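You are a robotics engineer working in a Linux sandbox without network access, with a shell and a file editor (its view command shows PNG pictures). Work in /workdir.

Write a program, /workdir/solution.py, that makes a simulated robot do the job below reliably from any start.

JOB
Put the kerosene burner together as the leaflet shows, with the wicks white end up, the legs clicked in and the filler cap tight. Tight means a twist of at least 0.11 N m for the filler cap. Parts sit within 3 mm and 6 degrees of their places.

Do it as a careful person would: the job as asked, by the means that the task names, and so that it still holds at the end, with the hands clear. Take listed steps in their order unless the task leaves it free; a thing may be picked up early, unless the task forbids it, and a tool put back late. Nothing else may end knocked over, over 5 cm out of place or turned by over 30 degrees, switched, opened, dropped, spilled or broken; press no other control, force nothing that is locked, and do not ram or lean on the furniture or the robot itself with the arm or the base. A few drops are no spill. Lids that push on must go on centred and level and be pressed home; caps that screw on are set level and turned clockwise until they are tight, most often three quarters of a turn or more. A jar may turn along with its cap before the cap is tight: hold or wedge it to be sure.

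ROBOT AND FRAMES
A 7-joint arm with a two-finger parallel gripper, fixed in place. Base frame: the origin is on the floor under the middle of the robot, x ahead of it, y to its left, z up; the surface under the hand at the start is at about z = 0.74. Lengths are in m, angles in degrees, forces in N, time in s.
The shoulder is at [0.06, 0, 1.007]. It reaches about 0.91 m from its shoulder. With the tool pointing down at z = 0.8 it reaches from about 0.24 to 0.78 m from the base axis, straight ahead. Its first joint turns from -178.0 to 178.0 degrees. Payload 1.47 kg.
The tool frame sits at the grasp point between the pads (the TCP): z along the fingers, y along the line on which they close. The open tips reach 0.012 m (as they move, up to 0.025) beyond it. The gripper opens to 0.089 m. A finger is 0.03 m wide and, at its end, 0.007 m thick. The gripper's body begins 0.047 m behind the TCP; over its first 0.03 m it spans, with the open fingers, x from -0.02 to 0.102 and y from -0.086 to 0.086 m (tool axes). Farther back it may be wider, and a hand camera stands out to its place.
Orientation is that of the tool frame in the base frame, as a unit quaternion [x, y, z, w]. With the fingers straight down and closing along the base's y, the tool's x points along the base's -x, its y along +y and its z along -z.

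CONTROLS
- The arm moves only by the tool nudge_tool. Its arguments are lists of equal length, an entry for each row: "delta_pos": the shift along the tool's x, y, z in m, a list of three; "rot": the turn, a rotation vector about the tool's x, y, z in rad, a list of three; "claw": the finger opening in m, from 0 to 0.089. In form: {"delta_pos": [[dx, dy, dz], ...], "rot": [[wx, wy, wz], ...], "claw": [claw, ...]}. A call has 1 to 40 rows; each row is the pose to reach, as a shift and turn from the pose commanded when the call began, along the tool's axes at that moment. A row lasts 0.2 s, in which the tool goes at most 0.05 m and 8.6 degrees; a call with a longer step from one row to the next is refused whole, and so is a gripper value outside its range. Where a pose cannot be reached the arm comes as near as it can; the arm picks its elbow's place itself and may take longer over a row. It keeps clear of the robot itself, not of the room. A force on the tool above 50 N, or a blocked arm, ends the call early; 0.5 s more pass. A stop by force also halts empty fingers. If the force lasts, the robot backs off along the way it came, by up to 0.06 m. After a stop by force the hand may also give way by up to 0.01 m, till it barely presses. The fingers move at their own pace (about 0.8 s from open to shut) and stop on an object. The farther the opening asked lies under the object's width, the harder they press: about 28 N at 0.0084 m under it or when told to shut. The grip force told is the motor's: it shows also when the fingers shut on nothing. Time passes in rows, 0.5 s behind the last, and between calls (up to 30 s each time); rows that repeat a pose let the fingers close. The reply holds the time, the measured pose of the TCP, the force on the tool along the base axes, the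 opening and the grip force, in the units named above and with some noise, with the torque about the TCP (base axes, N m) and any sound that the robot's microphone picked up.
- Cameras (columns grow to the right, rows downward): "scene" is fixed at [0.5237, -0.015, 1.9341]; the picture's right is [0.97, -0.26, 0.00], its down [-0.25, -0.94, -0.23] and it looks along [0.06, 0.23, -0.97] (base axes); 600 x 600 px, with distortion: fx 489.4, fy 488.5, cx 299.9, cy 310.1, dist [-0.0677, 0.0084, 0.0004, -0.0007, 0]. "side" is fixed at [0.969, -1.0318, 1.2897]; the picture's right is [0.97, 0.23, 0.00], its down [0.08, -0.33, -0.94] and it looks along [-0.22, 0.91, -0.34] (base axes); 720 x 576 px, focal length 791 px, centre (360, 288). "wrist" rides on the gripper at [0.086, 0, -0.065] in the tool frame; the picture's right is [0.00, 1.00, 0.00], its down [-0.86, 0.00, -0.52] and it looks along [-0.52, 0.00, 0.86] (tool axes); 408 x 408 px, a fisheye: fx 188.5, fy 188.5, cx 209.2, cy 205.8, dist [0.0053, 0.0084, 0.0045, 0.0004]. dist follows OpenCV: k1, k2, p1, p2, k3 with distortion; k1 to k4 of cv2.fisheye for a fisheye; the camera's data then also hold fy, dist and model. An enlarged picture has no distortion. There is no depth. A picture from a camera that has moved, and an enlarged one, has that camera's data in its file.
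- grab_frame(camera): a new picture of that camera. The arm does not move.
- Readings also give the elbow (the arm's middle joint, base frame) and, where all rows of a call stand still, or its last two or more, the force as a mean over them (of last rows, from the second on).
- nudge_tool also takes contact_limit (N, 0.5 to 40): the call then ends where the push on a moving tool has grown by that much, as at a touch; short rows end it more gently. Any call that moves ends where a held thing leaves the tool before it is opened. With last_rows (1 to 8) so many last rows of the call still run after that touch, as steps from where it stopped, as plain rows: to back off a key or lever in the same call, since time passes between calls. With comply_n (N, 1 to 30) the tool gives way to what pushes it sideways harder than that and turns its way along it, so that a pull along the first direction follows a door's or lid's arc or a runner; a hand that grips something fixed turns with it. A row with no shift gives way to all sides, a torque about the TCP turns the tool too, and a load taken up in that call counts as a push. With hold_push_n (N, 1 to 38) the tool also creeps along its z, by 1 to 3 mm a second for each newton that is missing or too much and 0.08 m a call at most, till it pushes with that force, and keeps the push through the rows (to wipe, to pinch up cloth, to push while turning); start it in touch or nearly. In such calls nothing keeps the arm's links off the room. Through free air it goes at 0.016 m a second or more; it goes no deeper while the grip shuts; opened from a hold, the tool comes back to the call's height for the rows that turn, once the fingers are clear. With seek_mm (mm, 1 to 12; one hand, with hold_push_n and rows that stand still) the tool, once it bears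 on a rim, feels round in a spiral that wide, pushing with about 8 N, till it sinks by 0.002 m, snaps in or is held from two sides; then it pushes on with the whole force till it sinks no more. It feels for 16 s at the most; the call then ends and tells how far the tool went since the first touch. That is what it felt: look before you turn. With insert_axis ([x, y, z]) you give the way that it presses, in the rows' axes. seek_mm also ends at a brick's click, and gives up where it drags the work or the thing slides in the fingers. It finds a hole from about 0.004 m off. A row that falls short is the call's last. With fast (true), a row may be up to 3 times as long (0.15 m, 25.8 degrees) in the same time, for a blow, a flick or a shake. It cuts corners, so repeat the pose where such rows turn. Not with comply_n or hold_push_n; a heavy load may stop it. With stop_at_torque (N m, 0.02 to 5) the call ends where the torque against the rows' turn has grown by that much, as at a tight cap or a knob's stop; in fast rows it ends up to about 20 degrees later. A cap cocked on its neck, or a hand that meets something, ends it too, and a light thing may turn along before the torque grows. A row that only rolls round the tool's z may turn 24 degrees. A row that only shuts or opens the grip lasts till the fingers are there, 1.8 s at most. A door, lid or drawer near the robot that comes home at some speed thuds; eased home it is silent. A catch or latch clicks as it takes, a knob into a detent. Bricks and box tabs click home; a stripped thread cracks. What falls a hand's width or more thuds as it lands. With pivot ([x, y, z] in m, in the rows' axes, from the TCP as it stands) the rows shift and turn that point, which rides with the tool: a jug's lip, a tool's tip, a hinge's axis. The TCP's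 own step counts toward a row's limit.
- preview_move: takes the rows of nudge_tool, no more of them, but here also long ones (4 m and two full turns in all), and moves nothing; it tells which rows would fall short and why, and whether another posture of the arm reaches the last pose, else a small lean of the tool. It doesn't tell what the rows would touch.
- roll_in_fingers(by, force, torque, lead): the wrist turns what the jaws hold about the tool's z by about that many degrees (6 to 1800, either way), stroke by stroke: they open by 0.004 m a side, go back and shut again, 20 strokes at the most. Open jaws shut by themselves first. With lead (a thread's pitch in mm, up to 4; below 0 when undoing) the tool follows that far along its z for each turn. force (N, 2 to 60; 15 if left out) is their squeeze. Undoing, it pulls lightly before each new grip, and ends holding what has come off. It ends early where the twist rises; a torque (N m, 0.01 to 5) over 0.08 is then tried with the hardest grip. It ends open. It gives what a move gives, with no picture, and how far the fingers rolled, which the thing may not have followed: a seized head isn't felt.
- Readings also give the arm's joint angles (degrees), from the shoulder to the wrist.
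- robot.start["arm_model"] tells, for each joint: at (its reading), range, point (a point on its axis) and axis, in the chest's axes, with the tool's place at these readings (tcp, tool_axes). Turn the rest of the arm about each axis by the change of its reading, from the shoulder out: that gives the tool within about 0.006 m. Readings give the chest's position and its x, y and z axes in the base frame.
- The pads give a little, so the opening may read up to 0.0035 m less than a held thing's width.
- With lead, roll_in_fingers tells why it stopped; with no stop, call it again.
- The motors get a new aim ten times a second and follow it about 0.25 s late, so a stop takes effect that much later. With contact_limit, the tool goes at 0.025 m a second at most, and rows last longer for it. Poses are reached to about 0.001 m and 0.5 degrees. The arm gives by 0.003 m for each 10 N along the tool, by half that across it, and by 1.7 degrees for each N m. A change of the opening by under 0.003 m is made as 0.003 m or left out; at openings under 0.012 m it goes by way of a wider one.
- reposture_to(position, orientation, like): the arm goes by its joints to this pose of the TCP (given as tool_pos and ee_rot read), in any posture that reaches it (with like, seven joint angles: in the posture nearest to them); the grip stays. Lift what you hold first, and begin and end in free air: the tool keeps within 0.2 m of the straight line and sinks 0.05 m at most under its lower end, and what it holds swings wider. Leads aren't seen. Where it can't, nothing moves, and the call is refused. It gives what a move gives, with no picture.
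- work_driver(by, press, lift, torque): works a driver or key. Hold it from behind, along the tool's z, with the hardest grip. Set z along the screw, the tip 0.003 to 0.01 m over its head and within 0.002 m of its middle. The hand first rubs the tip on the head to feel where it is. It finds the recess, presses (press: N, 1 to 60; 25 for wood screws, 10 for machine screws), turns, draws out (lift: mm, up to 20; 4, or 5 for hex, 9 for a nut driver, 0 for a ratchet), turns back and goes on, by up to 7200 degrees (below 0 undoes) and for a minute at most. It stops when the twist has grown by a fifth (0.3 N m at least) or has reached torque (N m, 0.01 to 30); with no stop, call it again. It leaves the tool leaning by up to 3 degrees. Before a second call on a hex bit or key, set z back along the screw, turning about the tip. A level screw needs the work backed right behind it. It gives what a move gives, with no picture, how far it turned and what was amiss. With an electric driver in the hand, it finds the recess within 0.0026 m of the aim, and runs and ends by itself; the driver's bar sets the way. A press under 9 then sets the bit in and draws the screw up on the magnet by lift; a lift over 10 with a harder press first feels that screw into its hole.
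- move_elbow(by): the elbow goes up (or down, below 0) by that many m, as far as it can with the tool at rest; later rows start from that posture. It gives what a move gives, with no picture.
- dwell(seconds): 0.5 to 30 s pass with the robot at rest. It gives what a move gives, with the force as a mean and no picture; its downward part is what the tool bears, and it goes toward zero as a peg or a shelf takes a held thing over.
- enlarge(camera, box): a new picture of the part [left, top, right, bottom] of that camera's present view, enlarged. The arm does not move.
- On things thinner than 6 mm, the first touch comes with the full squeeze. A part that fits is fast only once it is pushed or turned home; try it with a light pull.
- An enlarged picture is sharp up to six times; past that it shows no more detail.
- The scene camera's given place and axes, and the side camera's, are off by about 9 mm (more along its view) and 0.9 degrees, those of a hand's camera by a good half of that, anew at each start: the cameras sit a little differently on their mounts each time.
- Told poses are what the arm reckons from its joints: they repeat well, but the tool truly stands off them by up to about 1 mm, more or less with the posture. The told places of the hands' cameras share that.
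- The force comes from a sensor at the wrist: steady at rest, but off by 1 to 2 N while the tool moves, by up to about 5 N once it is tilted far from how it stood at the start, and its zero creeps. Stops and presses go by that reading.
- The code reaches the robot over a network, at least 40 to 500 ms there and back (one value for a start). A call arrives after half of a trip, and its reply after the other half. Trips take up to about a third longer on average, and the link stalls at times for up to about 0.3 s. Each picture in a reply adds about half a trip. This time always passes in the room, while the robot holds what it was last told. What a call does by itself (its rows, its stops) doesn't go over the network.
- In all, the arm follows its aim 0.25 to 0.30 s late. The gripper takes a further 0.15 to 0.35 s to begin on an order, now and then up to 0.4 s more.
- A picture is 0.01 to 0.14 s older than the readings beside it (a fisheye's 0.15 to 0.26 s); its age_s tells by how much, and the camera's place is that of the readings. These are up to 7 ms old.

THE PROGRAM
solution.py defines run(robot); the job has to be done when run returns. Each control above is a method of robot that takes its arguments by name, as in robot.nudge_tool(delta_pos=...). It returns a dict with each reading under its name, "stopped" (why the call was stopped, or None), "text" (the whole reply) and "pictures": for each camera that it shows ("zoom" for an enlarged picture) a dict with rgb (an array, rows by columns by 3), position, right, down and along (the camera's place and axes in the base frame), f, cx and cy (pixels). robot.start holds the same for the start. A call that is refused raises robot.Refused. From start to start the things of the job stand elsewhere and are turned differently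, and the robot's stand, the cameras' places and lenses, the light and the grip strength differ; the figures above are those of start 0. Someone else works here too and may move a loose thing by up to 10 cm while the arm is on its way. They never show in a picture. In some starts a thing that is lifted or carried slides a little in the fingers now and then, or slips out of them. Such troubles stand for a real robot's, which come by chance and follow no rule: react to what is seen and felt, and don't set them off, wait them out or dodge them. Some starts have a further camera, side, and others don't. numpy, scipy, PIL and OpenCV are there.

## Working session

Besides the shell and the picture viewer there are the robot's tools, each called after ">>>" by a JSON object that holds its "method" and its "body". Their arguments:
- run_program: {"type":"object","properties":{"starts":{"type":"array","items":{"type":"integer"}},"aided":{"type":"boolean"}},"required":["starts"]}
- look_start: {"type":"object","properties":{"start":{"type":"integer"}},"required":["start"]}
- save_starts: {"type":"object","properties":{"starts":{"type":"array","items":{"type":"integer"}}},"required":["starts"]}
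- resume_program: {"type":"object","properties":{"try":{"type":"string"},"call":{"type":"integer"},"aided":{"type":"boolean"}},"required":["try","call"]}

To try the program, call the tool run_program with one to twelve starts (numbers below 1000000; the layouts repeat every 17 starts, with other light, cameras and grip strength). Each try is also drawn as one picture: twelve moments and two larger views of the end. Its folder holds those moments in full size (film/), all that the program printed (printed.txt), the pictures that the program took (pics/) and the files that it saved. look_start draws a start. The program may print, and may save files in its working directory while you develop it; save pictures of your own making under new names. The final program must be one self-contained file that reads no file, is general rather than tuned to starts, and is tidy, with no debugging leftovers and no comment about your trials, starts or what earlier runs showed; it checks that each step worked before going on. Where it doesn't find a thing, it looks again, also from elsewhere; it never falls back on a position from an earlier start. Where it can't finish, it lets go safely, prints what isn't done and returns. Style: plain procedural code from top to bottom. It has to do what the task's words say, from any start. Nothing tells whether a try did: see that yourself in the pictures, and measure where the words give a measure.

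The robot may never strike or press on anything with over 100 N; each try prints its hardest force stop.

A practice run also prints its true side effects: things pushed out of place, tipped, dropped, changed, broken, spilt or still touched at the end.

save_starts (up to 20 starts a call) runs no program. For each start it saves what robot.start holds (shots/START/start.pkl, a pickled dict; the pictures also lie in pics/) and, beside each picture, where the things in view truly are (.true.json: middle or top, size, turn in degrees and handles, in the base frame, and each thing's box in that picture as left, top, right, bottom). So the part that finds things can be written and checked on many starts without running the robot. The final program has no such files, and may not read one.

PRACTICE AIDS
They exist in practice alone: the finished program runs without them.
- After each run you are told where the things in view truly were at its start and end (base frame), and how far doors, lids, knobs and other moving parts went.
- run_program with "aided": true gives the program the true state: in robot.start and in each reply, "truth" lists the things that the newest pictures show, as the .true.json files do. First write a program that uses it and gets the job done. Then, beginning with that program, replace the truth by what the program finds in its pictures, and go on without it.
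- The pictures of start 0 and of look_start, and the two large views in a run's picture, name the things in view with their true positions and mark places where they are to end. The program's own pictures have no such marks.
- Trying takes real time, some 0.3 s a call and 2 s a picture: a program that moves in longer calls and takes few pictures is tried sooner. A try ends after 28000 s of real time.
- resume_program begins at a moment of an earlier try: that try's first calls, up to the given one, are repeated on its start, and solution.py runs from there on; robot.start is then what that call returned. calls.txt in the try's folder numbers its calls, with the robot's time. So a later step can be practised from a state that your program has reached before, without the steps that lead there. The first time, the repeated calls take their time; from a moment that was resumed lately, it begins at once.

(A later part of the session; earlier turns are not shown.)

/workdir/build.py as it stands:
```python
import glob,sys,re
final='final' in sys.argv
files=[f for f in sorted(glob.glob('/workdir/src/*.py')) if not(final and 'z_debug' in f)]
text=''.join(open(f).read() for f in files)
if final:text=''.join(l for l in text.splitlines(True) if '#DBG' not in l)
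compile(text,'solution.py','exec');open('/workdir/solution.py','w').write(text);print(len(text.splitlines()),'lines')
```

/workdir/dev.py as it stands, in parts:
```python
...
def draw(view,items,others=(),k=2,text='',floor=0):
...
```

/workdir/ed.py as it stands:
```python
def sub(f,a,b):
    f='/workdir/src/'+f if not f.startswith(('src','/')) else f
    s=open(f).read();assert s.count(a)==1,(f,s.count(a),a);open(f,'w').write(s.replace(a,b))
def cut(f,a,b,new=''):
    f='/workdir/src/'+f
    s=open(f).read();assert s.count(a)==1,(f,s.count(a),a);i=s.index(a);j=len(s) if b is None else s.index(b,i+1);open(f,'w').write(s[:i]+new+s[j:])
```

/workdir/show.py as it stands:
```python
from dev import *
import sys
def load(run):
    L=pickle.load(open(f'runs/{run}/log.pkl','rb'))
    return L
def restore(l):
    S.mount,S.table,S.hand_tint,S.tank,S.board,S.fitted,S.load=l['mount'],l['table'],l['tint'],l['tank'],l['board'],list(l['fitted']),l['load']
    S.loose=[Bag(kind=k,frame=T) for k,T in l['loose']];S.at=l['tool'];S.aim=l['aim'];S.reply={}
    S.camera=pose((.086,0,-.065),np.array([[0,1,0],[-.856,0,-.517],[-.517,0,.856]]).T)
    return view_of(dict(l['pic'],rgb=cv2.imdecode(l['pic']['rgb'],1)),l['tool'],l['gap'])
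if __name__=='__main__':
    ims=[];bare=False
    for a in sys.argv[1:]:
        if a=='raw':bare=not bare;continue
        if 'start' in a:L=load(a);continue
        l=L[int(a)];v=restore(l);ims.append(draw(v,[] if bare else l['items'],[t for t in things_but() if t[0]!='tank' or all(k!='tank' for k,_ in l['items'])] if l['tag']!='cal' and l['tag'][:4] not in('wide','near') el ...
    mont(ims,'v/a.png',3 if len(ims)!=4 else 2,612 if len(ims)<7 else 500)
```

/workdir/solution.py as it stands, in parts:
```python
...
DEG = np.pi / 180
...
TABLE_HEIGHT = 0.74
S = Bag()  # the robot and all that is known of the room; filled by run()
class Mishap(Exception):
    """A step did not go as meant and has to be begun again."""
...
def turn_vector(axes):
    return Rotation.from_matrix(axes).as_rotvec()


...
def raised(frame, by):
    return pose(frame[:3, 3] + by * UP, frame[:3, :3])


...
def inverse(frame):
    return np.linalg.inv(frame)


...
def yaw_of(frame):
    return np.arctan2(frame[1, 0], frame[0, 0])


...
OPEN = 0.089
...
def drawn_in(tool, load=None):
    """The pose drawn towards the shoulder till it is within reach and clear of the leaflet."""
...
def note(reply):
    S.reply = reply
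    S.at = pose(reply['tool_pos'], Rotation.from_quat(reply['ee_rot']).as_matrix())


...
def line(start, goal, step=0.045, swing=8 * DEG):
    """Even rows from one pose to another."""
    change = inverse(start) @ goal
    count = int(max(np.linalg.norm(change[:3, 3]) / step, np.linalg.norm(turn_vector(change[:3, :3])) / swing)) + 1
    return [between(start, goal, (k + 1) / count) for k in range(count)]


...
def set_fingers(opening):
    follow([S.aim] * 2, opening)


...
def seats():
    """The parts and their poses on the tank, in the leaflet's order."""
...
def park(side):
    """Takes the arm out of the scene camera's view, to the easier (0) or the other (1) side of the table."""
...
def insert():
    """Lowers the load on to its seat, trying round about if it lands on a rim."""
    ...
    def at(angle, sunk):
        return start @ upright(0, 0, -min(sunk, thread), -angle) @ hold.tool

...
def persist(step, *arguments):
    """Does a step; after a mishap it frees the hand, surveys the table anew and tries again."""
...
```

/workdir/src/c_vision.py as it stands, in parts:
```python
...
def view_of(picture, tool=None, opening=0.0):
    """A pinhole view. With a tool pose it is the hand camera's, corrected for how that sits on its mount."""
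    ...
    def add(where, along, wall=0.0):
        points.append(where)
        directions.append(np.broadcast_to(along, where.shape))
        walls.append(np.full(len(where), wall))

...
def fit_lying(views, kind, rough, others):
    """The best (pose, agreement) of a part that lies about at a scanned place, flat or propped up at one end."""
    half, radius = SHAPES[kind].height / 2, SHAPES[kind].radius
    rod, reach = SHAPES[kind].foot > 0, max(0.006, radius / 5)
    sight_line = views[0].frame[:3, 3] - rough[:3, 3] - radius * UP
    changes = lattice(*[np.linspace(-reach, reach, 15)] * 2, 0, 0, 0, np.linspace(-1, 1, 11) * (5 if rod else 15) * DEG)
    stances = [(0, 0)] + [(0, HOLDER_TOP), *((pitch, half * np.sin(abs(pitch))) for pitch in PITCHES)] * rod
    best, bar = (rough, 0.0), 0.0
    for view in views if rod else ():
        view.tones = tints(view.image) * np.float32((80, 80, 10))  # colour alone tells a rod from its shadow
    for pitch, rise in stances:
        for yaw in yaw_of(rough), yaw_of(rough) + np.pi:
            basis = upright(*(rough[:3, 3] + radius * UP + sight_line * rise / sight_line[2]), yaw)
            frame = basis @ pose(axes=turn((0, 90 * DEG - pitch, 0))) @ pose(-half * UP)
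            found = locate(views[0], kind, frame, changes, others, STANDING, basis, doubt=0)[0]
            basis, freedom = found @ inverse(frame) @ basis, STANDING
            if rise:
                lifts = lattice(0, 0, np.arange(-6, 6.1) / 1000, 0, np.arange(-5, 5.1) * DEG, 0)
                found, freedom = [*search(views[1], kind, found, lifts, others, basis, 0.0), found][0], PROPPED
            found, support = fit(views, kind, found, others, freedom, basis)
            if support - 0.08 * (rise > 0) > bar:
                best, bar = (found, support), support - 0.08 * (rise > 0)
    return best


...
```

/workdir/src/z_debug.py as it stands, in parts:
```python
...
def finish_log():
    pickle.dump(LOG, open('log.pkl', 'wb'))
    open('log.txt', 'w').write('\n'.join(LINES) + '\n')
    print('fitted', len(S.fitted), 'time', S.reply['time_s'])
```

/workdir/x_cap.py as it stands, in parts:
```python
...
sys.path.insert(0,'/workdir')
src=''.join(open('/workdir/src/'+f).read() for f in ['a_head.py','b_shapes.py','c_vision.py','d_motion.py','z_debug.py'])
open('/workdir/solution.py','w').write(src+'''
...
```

View /workdir/v/c.png

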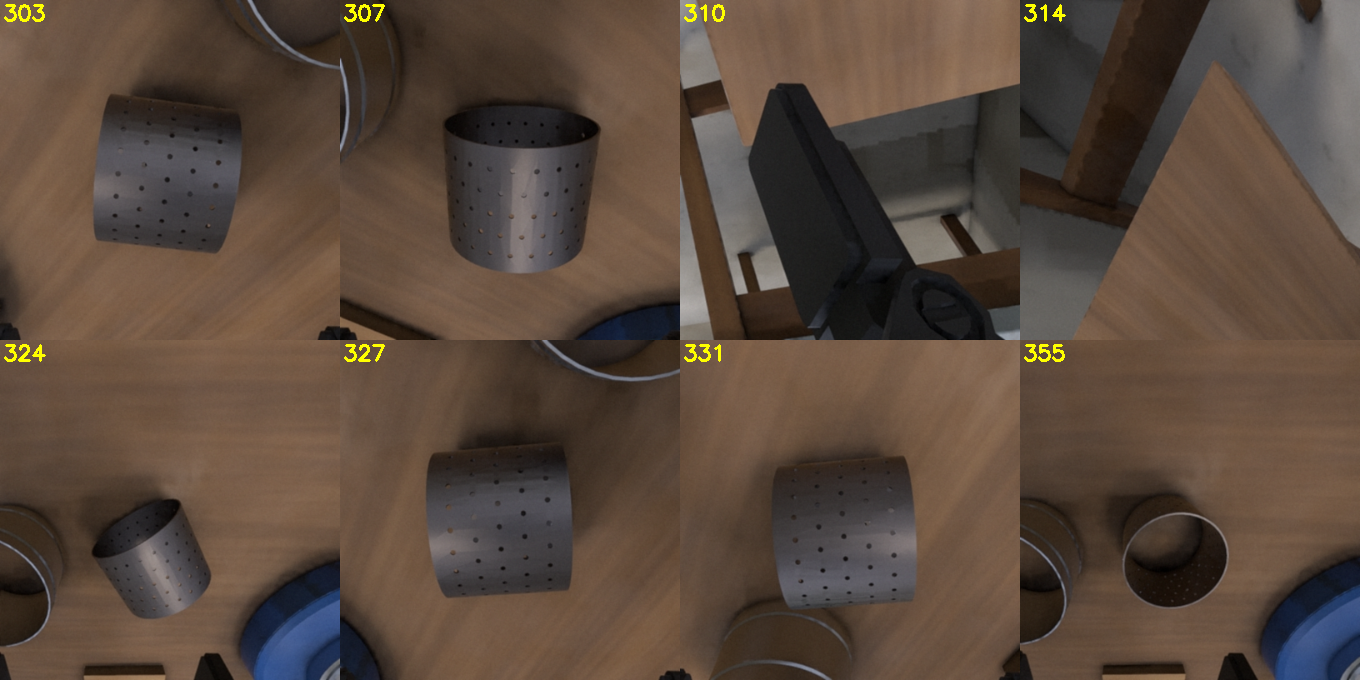

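```bash
cd /workdir && cat > /tmp/e6.py <<'EOF'
import sys; sys.path.insert(0,'/workdir')
from ed import *
sub('c_vision.py',"        for yaw in yaw_of(rough), yaw_of(rough) + np.pi:\n","        for yaw in yaw_of(rough), yaw_of(rough) + (180 if rod else 90) * DEG:\n")
EOF
python3 /tmp/e6.py && cat > x_drop2.py <<'EOF'


_lift, DROPS = lift, {}


def lift():
    _lift()
    kind = S.load[0]
    if DROPS.get(kind, 0) > 0 and hasattr(S.way, 'seat'):
        DROPS[kind] -= 1
        load, extra = S.load, RNG.uniform(0, 0.07)
        rows = [inverse(S.aim) @ r for r in line(S.aim, drawn_in(raised(S.aim, extra + 0.03), S.load), 0.012)]
        n = max(0, len(rows) - 4)
        S.load = None
        S.claw = S.reply['finger_gap'] + 0.0035
        note(S.robot.nudge_tool(delta_pos=[r[:3, 3].tolist() for r in rows], rot=[turn_vector(r[:3, :3]).tolist() for r in rows],
                                claw=[0.0 if i < n else S.claw for i in range(len(rows))]))
        S.aim = S.aim @ rows[-1]
        set_fingers(S.claw + 0.006)
        say('DROP', kind, extra)
        raise Mishap('dropped ' + kind)


def keep_truth():
    pass


def run(robot):
    global RNG
    vars(S).update(robot=robot, mount=np.eye(4), scene_error=np.eye(4), table=TABLE_HEIGHT, hand_tint=None,
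                   tank=None, board=None, loose=[], fitted=[], homes=[], load=None, claw=OPEN, tight=False)
    note(robot.start)
    S.aim = S.at.copy()
    S.camera = inverse(S.at) @ view_of(robot.start['pictures']['wrist']).told
    RNG = np.random.default_rng(int(robot.start['pictures']['scene']['rgb'].sum()))
    import builtins
    shown = builtins.print
    globals()['print'] = lambda *a: None
    persist(learn_camera)
    failed, report = set(), []
    todo = seats()
    for kind, seat in [todo[i] for i in (0, 1, 2, 7, 8, 9, 10, 11, 12, 13, 14)]:
        if kind in failed or (kind == 'spreader' and 'inner' in failed) or (kind == 'ring' and 'leg' in failed):
            continue
        DROPS[kind] = 0 if kind == 'leg' and [k for k, _ in S.fitted].count('leg') == 1 else 1
        first = len(LINES)
        try:
            persist(put_on, kind, seat)
        except Mishap:
            failed.add(kind)
            say('FAILED', kind)
        mine = LINES[first:]
        report.append(f"{kind}:{sum('MISHAP' in l for l in mine)}m{sum('] rising' in l for l in mine)}r" + '!FAIL' * (kind in failed))
    shown(' '.join(report))
    park(0)
    finish_log()
EOF
python3 build.py && cat x_drop2.py >> solution.py
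```

```text
1840 lines
```

>>> {"method": "run_program", "body": {"starts": [115,116,117,118,119,120,121,122], "aided": true}}

```text
start 115: the program ran to its end; ended at 924 s after 451 calls; force stops 0; side effects: none; picture: runs/027_start115/film.png
truly, at the start (base frame, m): kerosene tank middle [0.629, 0.262, 0.788], turned -60.0 degrees; wick tube middle [0.32, 0.351, 0.771], turned -44.0 degrees; wick tube middle [0.35, 0.322, 0.771], turned -44.0 degrees; wick tube middle [0.38, 0.292, 0.771], turned -44.0 degrees; wick tube middle [0.349, 0.381, 0.771], turned -44.0 degrees; wick tube middle [0.379, 0.352, 0.771], turned -44.0 degrees; wick tube middle [0.409, 0.323, 0.771], turned -44.0 degrees; inner flame tube middle [0.347, 0.547, 0.775], turned 100.0 degrees; outer flame tube middle [0.479, 0.461, 0.778], turned -130.0 degrees; burner jacket middle [0.433, 0.676, 0.788], turned -1.0 degrees; flame spreader middle [0.849, -0.192, 0.752], turned 8.0 degrees; pot ring middle [0.894, 0.048, 0.756], turned -147.0 degrees; burner leg middle [0.66, 0.015, 0.813], turned -40.0 degrees; burner leg middle [0.698, -0.017, 0.813], turned -40.0 degrees; burner leg middle [0.736, -0.049, 0.813], turned -40.0 degrees; filler cap middle [0.472, 0.143, 0.748], turned 103.0 degrees
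truly, at the end (base frame, m): kerosene tank middle [0.636, 0.333, 0.788], turned -61.0 degrees; wick tube middle [0.673, 0.335, 0.833], turned -50.0 degrees; wick tube middle [0.656, 0.306, 0.833], turned -110.0 degrees; wick tube middle [0.39, 0.306, 0.775], turned -38.0 degrees; wick tube middle [0.349, 0.381, 0.771], turned -44.0 degrees; wick tube middle [0.379, 0.352, 0.771], turned -44.0 degrees; wick tube middle [0.411, 0.324, 0.772], turned -42.0 degrees; inner flame tube middle [0.64, 0.335, 0.865], turned 68.0 degrees; outer flame tube middle [0.64, 0.335, 0.862], turned -133.0 degrees; burner jacket middle [0.64, 0.336, 0.866], turned -22.0 degrees; flame spreader middle [0.639, 0.335, 0.905], turned 41.0 degrees; pot ring middle [0.639, 0.335, 0.941], turned 180.0 degrees; burner leg middle [0.724, 0.383, 0.869], turned -16.0 degrees; burner leg middle [0.556, 0.385, 0.869], turned -19.0 degrees; burner leg middle [0.638, 0.238, 0.869], turned -18.0 degrees; filler cap middle [0.574, 0.266, 0.82], turned 119.0 degrees
cap:1m0r wick:1m0r wick:1m0r inner:1m0r outer:1m0r spreader:1m0r jacket:1m0r leg:1m0r leg:0m0r leg:1m0r ring:1m0r

start 116: the program ran to its end; ended at 904 s after 450 calls; force stops 0; side effects: none; picture: runs/027_start116/film.png
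truly, at the start (base frame, m): kerosene tank middle [0.667, 0.152, 0.788], turned -42.0 degrees; wick tube middle [0.354, 0.298, 0.771], turned -43.0 degrees; wick tube middle [0.385, 0.269, 0.771], turned -43.0 degrees; wick tube middle [0.415, 0.24, 0.771], turned -43.0 degrees; wick tube middle [0.383, 0.328, 0.771], turned -43.0 degrees; wick tube middle [0.414, 0.299, 0.771], turned -43.0 degrees; wick tube middle [0.444, 0.27, 0.771], turned -43.0 degrees; inner flame tube middle [0.24, 0.337, 0.775], turned 74.0 degrees; outer flame tube middle [0.722, 0.4, 0.778], turned 178.0 degrees; burner jacket middle [0.494, 0.556, 0.788], turned -6.0 degrees; flame spreader middle [0.875, -0.263, 0.752], turned -98.0 degrees; pot ring middle [0.926, -0.028, 0.756], turned -40.0 degrees; burner leg middle [0.692, -0.092, 0.813], turned -37.0 degrees; burner leg middle [0.732, -0.122, 0.813], turned -37.0 degrees; burner leg middle [0.772, -0.152, 0.813], turned -37.0 degrees; filler cap middle [0.529, 0.026, 0.748], turned -140.0 degrees
truly, at the end (base frame, m): kerosene tank middle [0.667, 0.152, 0.788], turned -43.0 degrees; wick tube middle [0.695, 0.132, 0.833], turned -146.0 degrees; wick tube middle [0.703, 0.166, 0.833], turned -8.0 degrees; wick tube middle [0.415, 0.24, 0.771], turned -43.0 degrees; wick tube middle [0.383, 0.328, 0.771], turned -43.0 degrees; wick tube middle [0.413, 0.299, 0.771], turned -43.0 degrees; wick tube middle [0.444, 0.271, 0.771], turned -43.0 degrees; inner flame tube middle [0.67, 0.154, 0.865], turned 20.0 degrees; outer flame tube middle [0.67, 0.155, 0.862], turned 114.0 degrees; burner jacket middle [0.67, 0.155, 0.866], turned -54.0 degrees; flame spreader middle [0.67, 0.154, 0.905], turned -98.0 degrees; pot ring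 middle [0.67, 0.155, 0.941], turned -43.0 degrees; burner leg middle [0.736, 0.227, 0.869], turned 4.0 degrees; burner leg middle [0.699, 0.063, 0.869], turned -17.0 degrees; burner leg middle [0.575, 0.176, 0.869], turned 11.0 degrees; filler cap middle [0.629, 0.07, 0.82], turned -98.0 degrees
cap:1m0r wick:1m0r wick:1m0r inner:1m0r outer:1m0r spreader:1m0r jacket:1m0r leg:1m0r leg:0m0r leg:1m0r ring:1m0r

start 117: the program ran to its end; ended at 1146 s after 580 calls; force stops 0; side effects: none; picture: runs/027_start117/film.png
truly, at the start (base frame, m): kerosene tank middle [0.667, 0.144, 0.788], turned 132.0 degrees; wick tube middle [0.291, 0.209, 0.771], turned -39.0 degrees; wick tube middle [0.324, 0.183, 0.771], turned -39.0 degrees; wick tube middle [0.356, 0.157, 0.771], turned -39.0 degrees; wick tube middle [0.317, 0.242, 0.771], turned -39.0 degrees; wick tube middle [0.35, 0.216, 0.771], turned -39.0 degrees; wick tube middle [0.383, 0.19, 0.771], turned -39.0 degrees; inner flame tube middle [0.389, 0.377, 0.775], turned -156.0 degrees; outer flame tube middle [0.459, 0.263, 0.778], turned -79.0 degrees; burner jacket middle [0.577, 0.489, 0.788], turned 0.0 degrees; flame spreader middle [0.82, -0.322, 0.752], turned -118.0 degrees; pot ring middle [0.872, -0.052, 0.756], turned -34.0 degrees; burner leg middle [0.643, -0.12, 0.813], turned -49.0 degrees; burner leg middle [0.676, -0.158, 0.813], turned -49.0 degrees; burner leg middle [0.709, -0.195, 0.813], turned -49.0 degrees; filler cap middle [0.508, 0.066, 0.748], turned -177.0 degrees
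truly, at the end (base frame, m): kerosene tank middle [0.668, 0.145, 0.788], turned 132.0 degrees; wick tube middle [0.642, 0.168, 0.833], turned -62.0 degrees; wick tube middle [0.631, 0.136, 0.833], turned 30.0 degrees; wick tube middle [0.355, 0.158, 0.771], turned -39.0 degrees; wick tube middle [0.317, 0.244, 0.771], turned -39.0 degrees; wick tube middle [0.349, 0.217, 0.771], turned -39.0 degrees; wick tube middle [0.382, 0.191, 0.771], turned -39.0 degrees; inner flame tube middle [0.666, 0.142, 0.865], turned 163.0 degrees; outer flame tube middle [0.664, 0.142, 0.862], turned -106.0 degrees; burner jacket middle [0.664, 0.142, 0.866], turned -25.0 degrees; flame spreader middle [0.665, 0.143, 0.905], turned -91.0 degrees; pot ring middle [0.872, -0.052, 0.756], turned -34.0 degrees; burner leg middle [0.659, -0.12, 0.815], turned -64.0 degrees; burner leg middle [0.757, 0.112, 0.869], turned -30.0 degrees; burner leg middle [0.645, 0.237, 0.869], turned -30.0 degrees; filler cap middle [0.714, 0.224, 0.82], turned -130.0 degrees
cap:1m0r wick:1m0r wick:1m0r inner:1m0r outer:1m0r spreader:4m0r jacket:1m0r leg:1m0r leg:0m0r leg:5m0r!FAIL

start 118: the program ran to its end; ended at 868 s after 437 calls; force stops 0; side effects: none; picture: runs/027_start118/film.png
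truly, at the start (base frame, m): kerosene tank middle [0.622, 0.096, 0.788], turned -46.0 degrees; wick tube middle [0.352, 0.221, 0.771], turned -54.0 degrees; wick tube middle [0.377, 0.187, 0.771], turned -54.0 degrees; wick tube middle [0.402, 0.153, 0.771], turned -54.0 degrees; wick tube middle [0.386, 0.246, 0.771], turned -54.0 degrees; wick tube middle [0.411, 0.212, 0.771], turned -54.0 degrees; wick tube middle [0.436, 0.178, 0.771], turned -54.0 degrees; inner flame tube middle [0.223, 0.332, 0.775], turned 144.0 degrees; outer flame tube middle [0.468, 0.317, 0.778], turned -113.0 degrees; burner jacket middle [0.515, 0.553, 0.788], turned 65.0 degrees; flame spreader middle [0.856, -0.268, 0.752], turned 64.0 degrees; pot ring middle [0.907, -0.062, 0.756], turned 44.0 degrees; burner leg middle [0.649, -0.125, 0.813], turned -39.0 degrees; burner leg middle [0.688, -0.157, 0.813], turned -39.0 degrees; burner leg middle [0.726, -0.189, 0.813], turned -39.0 degrees; filler cap middle [0.558, -0.101, 0.748], turned 153.0 degrees
truly, at the end (base frame, m): kerosene tank middle [0.623, 0.095, 0.788], turned -46.0 degrees; wick tube middle [0.649, 0.073, 0.833], turned -153.0 degrees; wick tube middle [0.659, 0.106, 0.833], turned 27.0 degrees; wick tube middle [0.402, 0.153, 0.771], turned -54.0 degrees; wick tube middle [0.386, 0.245, 0.771], turned -54.0 degrees; wick tube middle [0.411, 0.211, 0.771], turned -54.0 degrees; wick tube middle [0.436, 0.178, 0.771], turned -54.0 degrees; inner flame tube middle [0.625, 0.097, 0.865], turned 90.0 degrees; outer flame tube middle [0.626, 0.098, 0.862], turned -163.0 degrees; burner jacket middle [0.626, 0.098, 0.866], turned 14.0 degrees; flame spreader middle [0.625, 0.098, 0.905], turned 74.0 degrees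; pot ring middle [0.626, 0.097, 0.941], turned 74.0 degrees; burner leg middle [0.696, 0.165, 0.869], turned -5.0 degrees; burner leg middle [0.648, 0.004, 0.869], turned -6.0 degrees; burner leg middle [0.532, 0.125, 0.869], turned 7.0 degrees; filler cap middle [0.579, 0.015, 0.82], turned -174.0 degrees
cap:1m0r wick:1m0r wick:1m0r inner:1m0r outer:1m0r spreader:1m0r jacket:1m0r leg:1m0r leg:0m0r leg:1m0r ring:1m0r

start 119: the program ran to its end; ended at 1197 s after 564 calls; force stops 0; side effects: none; picture: runs/027_start119/film.png
truly, at the start (base frame, m): kerosene tank middle [0.631, 0.272, 0.788], turned -36.0 degrees; wick tube middle [0.396, 0.474, 0.771], turned -69.0 degrees; wick tube middle [0.412, 0.435, 0.771], turned -69.0 degrees; wick tube middle [0.427, 0.396, 0.771], turned -69.0 degrees; wick tube middle [0.435, 0.49, 0.771], turned -69.0 degrees; wick tube middle [0.451, 0.45, 0.771], turned -69.0 degrees; wick tube middle [0.466, 0.411, 0.771], turned -69.0 degrees; inner flame tube middle [0.266, 0.532, 0.775], turned -16.0 degrees; outer flame tube middle [0.57, 0.527, 0.778], turned -126.0 degrees; burner jacket middle [0.337, 0.655, 0.788], turned 169.0 degrees; flame spreader middle [0.848, -0.158, 0.752], turned 173.0 degrees; pot ring middle [0.884, 0.083, 0.756], turned -57.0 degrees; burner leg middle [0.666, 0.018, 0.813], turned -39.0 degrees; burner leg middle [0.705, -0.014, 0.813], turned -39.0 degrees; burner leg middle [0.744, -0.045, 0.813], turned -39.0 degrees; filler cap middle [0.555, 0.091, 0.748], turned -95.0 degrees
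truly, at the end (base frame, m): kerosene tank middle [0.632, 0.272, 0.788], turned -36.0 degrees; wick tube middle [0.396, 0.474, 0.771], turned -69.0 degrees; wick tube middle [0.666, 0.289, 0.833], turned -80.0 degrees; wick tube middle [0.663, 0.255, 0.833], turned -164.0 degrees; wick tube middle [0.435, 0.489, 0.771], turned -69.0 degrees; wick tube middle [0.451, 0.45, 0.771], turned -69.0 degrees; wick tube middle [0.466, 0.411, 0.771], turned -69.0 degrees; inner flame tube middle [0.634, 0.275, 0.865], turned -55.0 degrees; outer flame tube middle [0.523, 0.398, 0.798], turned -175.0 degrees; burner jacket middle [0.634, 0.274, 0.866], turned 127.0 degrees; flame spreader middle [0.634, 0.275, 0.905], turned -148.0 degrees; pot ring middle [0.884, 0.083, 0.756], turned -57.0 degrees; burner leg middle [0.69, 0.354, 0.869], turned -40.0 degrees; burner leg middle [0.674, 0.187, 0.869], turned -10.0 degrees; burner leg middle [0.794, -0.09, 0.759], turned 72.0 degrees; filler cap middle [0.604, 0.185, 0.82], turned -135.0 degrees
cap:1m0r wick:1m0r wick:1m0r inner:1m0r outer:5m0r!FAIL spreader:1m0r jacket:1m0r leg:1m0r leg:0m0r leg:5m4r!FAIL

start 120: the program ran to its end; ended at 1025 s after 476 calls; force stops 0; side effects: none; picture: runs/027_start120/film.png
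truly, at the start (base frame, m): kerosene tank middle [0.465, 0.328, 0.788], turned 38.0 degrees; wick tube middle [0.162, 0.48, 0.771], turned -67.0 degrees; wick tube middle [0.179, 0.441, 0.771], turned -67.0 degrees; wick tube middle [0.195, 0.403, 0.771], turned -67.0 degrees; wick tube middle [0.2, 0.496, 0.771], turned -67.0 degrees; wick tube middle [0.217, 0.458, 0.771], turned -67.0 degrees; wick tube middle [0.234, 0.419, 0.771], turned -67.0 degrees; inner flame tube middle [0.263, 0.562, 0.775], turned 141.0 degrees; outer flame tube middle [0.386, 0.574, 0.778], turned -41.0 degrees; burner jacket middle [0.19, 0.71, 0.788], turned 0.0 degrees; flame spreader middle [0.707, -0.104, 0.752], turned -19.0 degrees; pot ring middle [0.781, 0.107, 0.756], turned -132.0 degrees; burner leg middle [0.548, 0.071, 0.813], turned -40.0 degrees; burner leg middle [0.587, 0.039, 0.813], turned -40.0 degrees; burner leg middle [0.625, 0.007, 0.813], turned -40.0 degrees; filler cap middle [0.719, 0.311, 0.748], turned 80.0 degrees
truly, at the end (base frame, m): kerosene tank middle [0.465, 0.328, 0.788], turned 38.0 degrees; wick tube middle [0.162, 0.479, 0.771], turned -67.0 degrees; wick tube middle [0.179, 0.441, 0.771], turned -67.0 degrees; wick tube middle [0.491, 0.352, 0.833], turned -52.0 degrees; wick tube middle [0.201, 0.496, 0.771], turned -67.0 degrees; wick tube middle [0.217, 0.457, 0.771], turned -67.0 degrees; wick tube middle [0.459, 0.365, 0.833], turned -101.0 degrees; inner flame tube middle [0.463, 0.331, 0.865], turned 113.0 degrees; outer flame tube middle [0.463, 0.331, 0.862], turned -65.0 degrees; burner jacket middle [0.463, 0.331, 0.866], turned -24.0 degrees; flame spreader middle [0.463, 0.331, 0.905], turned 32.0 degrees; pot ring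 middle [0.462, 0.33, 0.941], turned -82.0 degrees; burner leg middle [0.426, 0.241, 0.869], turned 28.0 degrees; burner leg middle [0.559, 0.344, 0.869], turned -8.0 degrees; burner leg middle [0.403, 0.407, 0.869], turned 3.0 degrees; filler cap middle [0.54, 0.276, 0.82], turned 52.0 degrees
cap:1m0r wick:1m0r wick:1m0r inner:1m0r outer:1m0r spreader:1m0r jacket:1m0r leg:1m0r leg:0m0r leg:1m1r ring:1m0r

start 121: the program ran to its end; ended at 1999 s after 956 calls; force stops 0; side effects: none; picture: runs/027_start121/film.png
truly, at the start (base frame, m): kerosene tank middle [0.66, 0.146, 0.788], turned -133.0 degrees; wick tube middle [0.298, 0.213, 0.771], turned -56.0 degrees; wick tube middle [0.321, 0.178, 0.771], turned -56.0 degrees; wick tube middle [0.345, 0.143, 0.771], turned -56.0 degrees; wick tube middle [0.333, 0.236, 0.771], turned -56.0 degrees; wick tube middle [0.356, 0.202, 0.771], turned -56.0 degrees; wick tube middle [0.379, 0.167, 0.771], turned -56.0 degrees; inner flame tube middle [0.428, 0.251, 0.775], turned 30.0 degrees; outer flame tube middle [0.574, 0.389, 0.778], turned 119.0 degrees; burner jacket middle [0.305, 0.45, 0.788], turned -179.0 degrees; flame spreader middle [0.824, -0.287, 0.752], turned -83.0 degrees; pot ring middle [0.876, -0.085, 0.756], turned -42.0 degrees; burner leg middle [0.633, -0.084, 0.813], turned -49.0 degrees; burner leg middle [0.665, -0.122, 0.813], turned -49.0 degrees; burner leg middle [0.698, -0.159, 0.813], turned -49.0 degrees; filler cap middle [0.535, 0.002, 0.748], turned 165.0 degrees
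truly, at the end (base frame, m): kerosene tank middle [0.661, 0.146, 0.788], turned -133.0 degrees; wick tube middle [0.673, 0.11, 0.833], turned -100.0 degrees; wick tube middle [0.64, 0.118, 0.833], turned -89.0 degrees; wick tube middle [0.343, 0.143, 0.771], turned -39.0 degrees; wick tube middle [0.331, 0.236, 0.771], turned -56.0 degrees; wick tube middle [0.354, 0.201, 0.771], turned -43.0 degrees; wick tube middle [0.378, 0.166, 0.771], turned -56.0 degrees; inner flame tube middle [0.401, 0.221, 0.777], turned 16.0 degrees; outer flame tube middle [0.663, 0.143, 0.862], turned 16.0 degrees; burner jacket middle [0.663, 0.143, 0.866], turned 134.0 degrees; flame spreader middle [0.824, -0.287, 0.752], turned -83.0 degrees; pot ring middle [0.876, -0.085, 0.756], turned -42.0 degrees; burner leg middle [0.735, 0.078, 0.869], turned -36.0 degrees; burner leg middle [0.664, -0.113, 0.814], turned -34.0 degrees; burner leg middle [0.685, 0.238, 0.869], turned -9.0 degrees; filler cap middle [0.518, 0.128, 0.748], turned -160.0 degrees
cap:5m0r!FAIL wick:1m0r wick:1m0r inner:5m0r!FAIL outer:1m1r jacket:1m0r leg:1m0r leg:0m0r leg:5m0r!FAIL

start 122: the program ran to its end; ended at 1360 s after 661 calls; force stops 0; side effects: none; picture: runs/027_start122/film.png
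truly, at the start (base frame, m): kerosene tank middle [0.625, 0.26, 0.788], turned -53.0 degrees; wick tube middle [0.324, 0.35, 0.771], turned -40.0 degrees; wick tube middle [0.356, 0.323, 0.771], turned -40.0 degrees; wick tube middle [0.388, 0.296, 0.771], turned -40.0 degrees; wick tube middle [0.35, 0.382, 0.771], turned -40.0 degrees; wick tube middle [0.383, 0.355, 0.771], turned -40.0 degrees; wick tube middle [0.415, 0.328, 0.771], turned -40.0 degrees; inner flame tube middle [0.323, 0.549, 0.775], turned -19.0 degrees; outer flame tube middle [0.469, 0.436, 0.778], turned 52.0 degrees; burner jacket middle [0.512, 0.602, 0.788], turned 134.0 degrees; flame spreader middle [0.865, -0.17, 0.752], turned -33.0 degrees; pot ring middle [0.877, 0.088, 0.756], turned -40.0 degrees; burner leg middle [0.659, 0.023, 0.813], turned -33.0 degrees; burner leg middle [0.701, -0.004, 0.813], turned -33.0 degrees; burner leg middle [0.743, -0.031, 0.813], turned -33.0 degrees; filler cap middle [0.489, 0.124, 0.748], turned 172.0 degrees
truly, at the end (base frame, m): kerosene tank middle [0.625, 0.259, 0.788], turned -53.0 degrees; wick tube middle [0.649, 0.234, 0.833], turned 170.0 degrees; wick tube middle [0.663, 0.265, 0.833], turned -17.0 degrees; wick tube middle [0.388, 0.296, 0.771], turned -40.0 degrees; wick tube middle [0.35, 0.382, 0.771], turned -40.0 degrees; wick tube middle [0.383, 0.355, 0.771], turned -40.0 degrees; wick tube middle [0.415, 0.328, 0.771], turned -40.0 degrees; inner flame tube middle [0.628, 0.262, 0.865], turned -60.0 degrees; outer flame tube middle [0.629, 0.261, 0.862], turned 25.0 degrees; burner jacket middle [0.629, 0.261, 0.866], turned 105.0 degrees; flame spreader middle [0.628, 0.262, 0.905], turned 7.0 degrees; pot ring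 middle [0.628, 0.261, 0.941], turned -53.0 degrees; burner leg middle [0.539, 0.299, 0.869], turned -25.0 degrees; burner leg middle [0.706, 0.32, 0.869], turned 79.0 degrees; burner leg middle [0.64, 0.165, 0.869], turned -16.0 degrees; filler cap middle [0.572, 0.184, 0.82], turned -179.0 degrees
cap:1m0r wick:1m0r wick:1m0r inner:1m0r outer:2m0r spreader:1m0r jacket:1m0r leg:2m0r leg:0m0r leg:2m1r ring:1m0r
```

```bash
cd /workdir; cat runs/027_start*/log.txt | grep -c "DROP"; for s in 117 119 121 122; do echo == $s; grep -E "MISHAP|FAILED|MISSED|STOPPED" runs/027_start$s/log.txt | grep -v "dropped" | cut -c1-90 | awk '{t=$1;$1="";if($0!=p){printf "%s%s\n",t,$0};p=$0}'; done; python3 - <<'EOF'
import pickle,numpy as np
for s,name in ((117,'leg'),(119,'outer'),(119,'leg'),(121,'cap'),(121,'inner'),(121,'leg')):
    L=pickle.load(open(f'/workdir/runs/027_start{s}/log.pkl','rb'))
    last=None
    for i,l in enumerate(L):
        for t in l.get('truth') or []:
            if name in t['name'] and t['centre'][2]<.83 and (t['tilt']>2 or name=='cap'):last=(i,l['tag'],t['centre'],t['tilt'],t['yaw'],t['foot_top_z'])
    print(s,name,last)
EOF
```

```text
74
== 117
[409] MISHAP the flame spreader was not found and taken
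[505] STOPPED stopped in row 5: the held thing left the tool; the commanded pose is now th
[505] MISHAP the flame spreader slipped out of the fingers
[690] MISSED leg [ 0.6 -0.2 17.4]
[703] MISSED leg [ 0.8 -0.5 14.4]
[716] MISSED leg [ 1.2 0. 16.1]
[730] MISSED leg [ 0.7 -0.2 16.1]
[868] MISHAP the burner leg was not found
[1140] FAILED leg
== 119
[483] MISHAP the outer flame tube was not found
[730] FAILED outer
[1042] MISHAP there is no way to stand the burner leg up
[1190] FAILED leg
== 121
[189] MISHAP the filler cap does not go on to its place
[346] MISHAP the filler cap was not found and taken
[477] MISHAP the filler cap does not go on to its place
[477] FAILED cap
[773] MISHAP the inner flame tube was not found
[1137] FAILED inner
[1523] MISHAP the burner leg was not found
[1992] FAILED leg
== 122
[436] STOPPED stopped in row 8: the held thing left the tool; the commanded pose is now th
[436] MISHAP the outer flame tube slipped out of the fingers
[876] MISHAP the burner leg does not go on to its place
[1171] MISHAP the burner leg was not found and taken
117 leg (134, 'lying2 leg', [0.659, -0.12, 0.815], 16, -64.0, [0.748, 0.883])
119 outer (131, 'lying2 leg', [0.523, 0.398, 0.798], 71, -175.0, [0.727, 0.869])
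119 leg (131, 'lying2 leg', [0.794, -0.09, 0.759], 102, 72.0, [0.735, 0.783])
121 cap (260, 'lying2 leg', [0.518, 0.128, 0.748], 180, -160.0, [0.74, 0.756])
121 inner (260, 'lying2 leg', [0.401, 0.221, 0.777], 69, 16.0, [0.739, 0.814])
121 leg (260, 'lying2 leg', [0.664, -0.113, 0.814], 9, -34.0, [0.746, 0.882])
```

```bash
cd /workdir; grep -nE "DROP leg|near leg|wide leg|find leg" runs/027_start117/log.txt | tail -22 | head -12 | cut -c1-110; grep -E "lying[12] (outer|leg)|lying\?" runs/027_start119/log.txt | awk 'NR<=4 || (NR>=37 && NR<=44)' | cut -c1-100; grep -E "lying[12] inner|lying\? inner" runs/027_start121/log.txt | head -3 | cut -c1-100;  grep -E "wide leg|find leg" runs/027_start121/log.txt | tail -4 | cut -c1-100; grep -E "rising" runs/027_start119/log.txt | head -1;  grep -B3 "rising" runs/027_start119/log.txt | head -3 | cut -c1-100
```

```text
196:[711] #84 near leg 0.95 [ 0.287 -0.439 -0.06 ]
198:[722]   find leg [0.7, 0.84, 0.17, 0.33, 0.17]
199:[722] #85 wide leg
200:[725] #86 near leg 0.76 [-0.256  0.732  0.031]
202:[736]   find leg [0.84, 0.85, 0.16, 0.32, 0.14]
203:[736] #87 wide leg
204:[739] #88 near leg 0.74 [-0.36   1.432 -0.025]
212:[778]   find leg [0.81, 0.15, 0.45, 0.25]
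213:[778] #91 wide leg
216:[782]   find leg [0.86, 0.26, 0.48, 0.22]
217:[782] #92 wide leg
218:[785] #93 near leg 0.95 [ 0.241 -0.035 -0.091]
[421] lying? outer 0.75 [1.022, -0.265]
[431] #48 lying1 outer [1.019, -0.217]
[441] #49 lying2 outer 0.05 90.00
[441] lying? outer 0.74 [1.13, -0.094]
[1026] lying? leg 1.15 [0.806, -0.1]
[1032] #109 lying1 leg [0.791, -0.092]
[1042] #110 lying2 leg 0.59 101.22
[1089] lying? leg 1.15 [0.806, -0.1]
[1096] #119 lying1 leg [0.791, -0.091]
[1106] #120 lying2 leg 0.57 100.98
[1129] lying? leg 1.15 [0.806, -0.1]
[1136] #123 lying1 leg [0.791, -0.089]
[706] lying? inner 0.93 [0.398, 0.227]
[722] #92 lying1 inner [0.413, 0.215]
[731] #93 lying2 inner 0.21 90.00
[1798]   find leg [0.4, 0.11, 0.26]
[1798] #234 wide leg
[1922]   find leg [0.48, 0.11, 0.46]
[1922] #254 wide leg
[1042] rising 30 None
[1026] lying? leg 1.15 [0.806, -0.1]
[1032] #109 lying1 leg [0.791, -0.092]
[1042] #110 lying2 leg 0.59 101.22
```

```bash
cd /workdir && grep -E "DROP leg|MISSED|near leg|wide leg" runs/027_start117/log.txt | sed -n 3,12p | cut -c1-80; cat > t_c.py <<'EOF'
from show import *
ims=[]
for run,idx in (('117',79),('117',80),('119',47),('119',110),('121',93),('121',254)):
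    L=load('027_start'+run);l=L[idx]
    if l['tag']=='scene':
        l=[x for x in L[idx:] if x['tag']=='wide outer' or x['tag']=='sweep'];l=[x for x in l if any('outer' in t['name'] for t in x['truth'])][0]
    v=restore(l);ims.append(cv2.resize(draw(v,[],k=1,text=f"{run} {idx} {l['tag']}"),(400,400)))
cv2.imwrite('v/c.png',np.vstack([np.hstack(ims[:3]),np.hstack(ims[3:])]))
EOF
python3 t_c.py
```

```text
[655] DROP leg 0.03
[673] #78 wide leg
[683] #79 wide leg
[686] #80 near leg 0.79 [-1.7  3.6  0. ]
[690] MISSED leg [ 0.6 -0.2 17.4]
[696] #81 wide leg
[698] #82 near leg 0.87 [ 2.1 -2.1 -0. ]
[703] MISSED leg [ 0.8 -0.5 14.4]
[708] #83 wide leg
[711] #84 near leg 0.95 [ 0.287 -0.439 -0.06 ]
```

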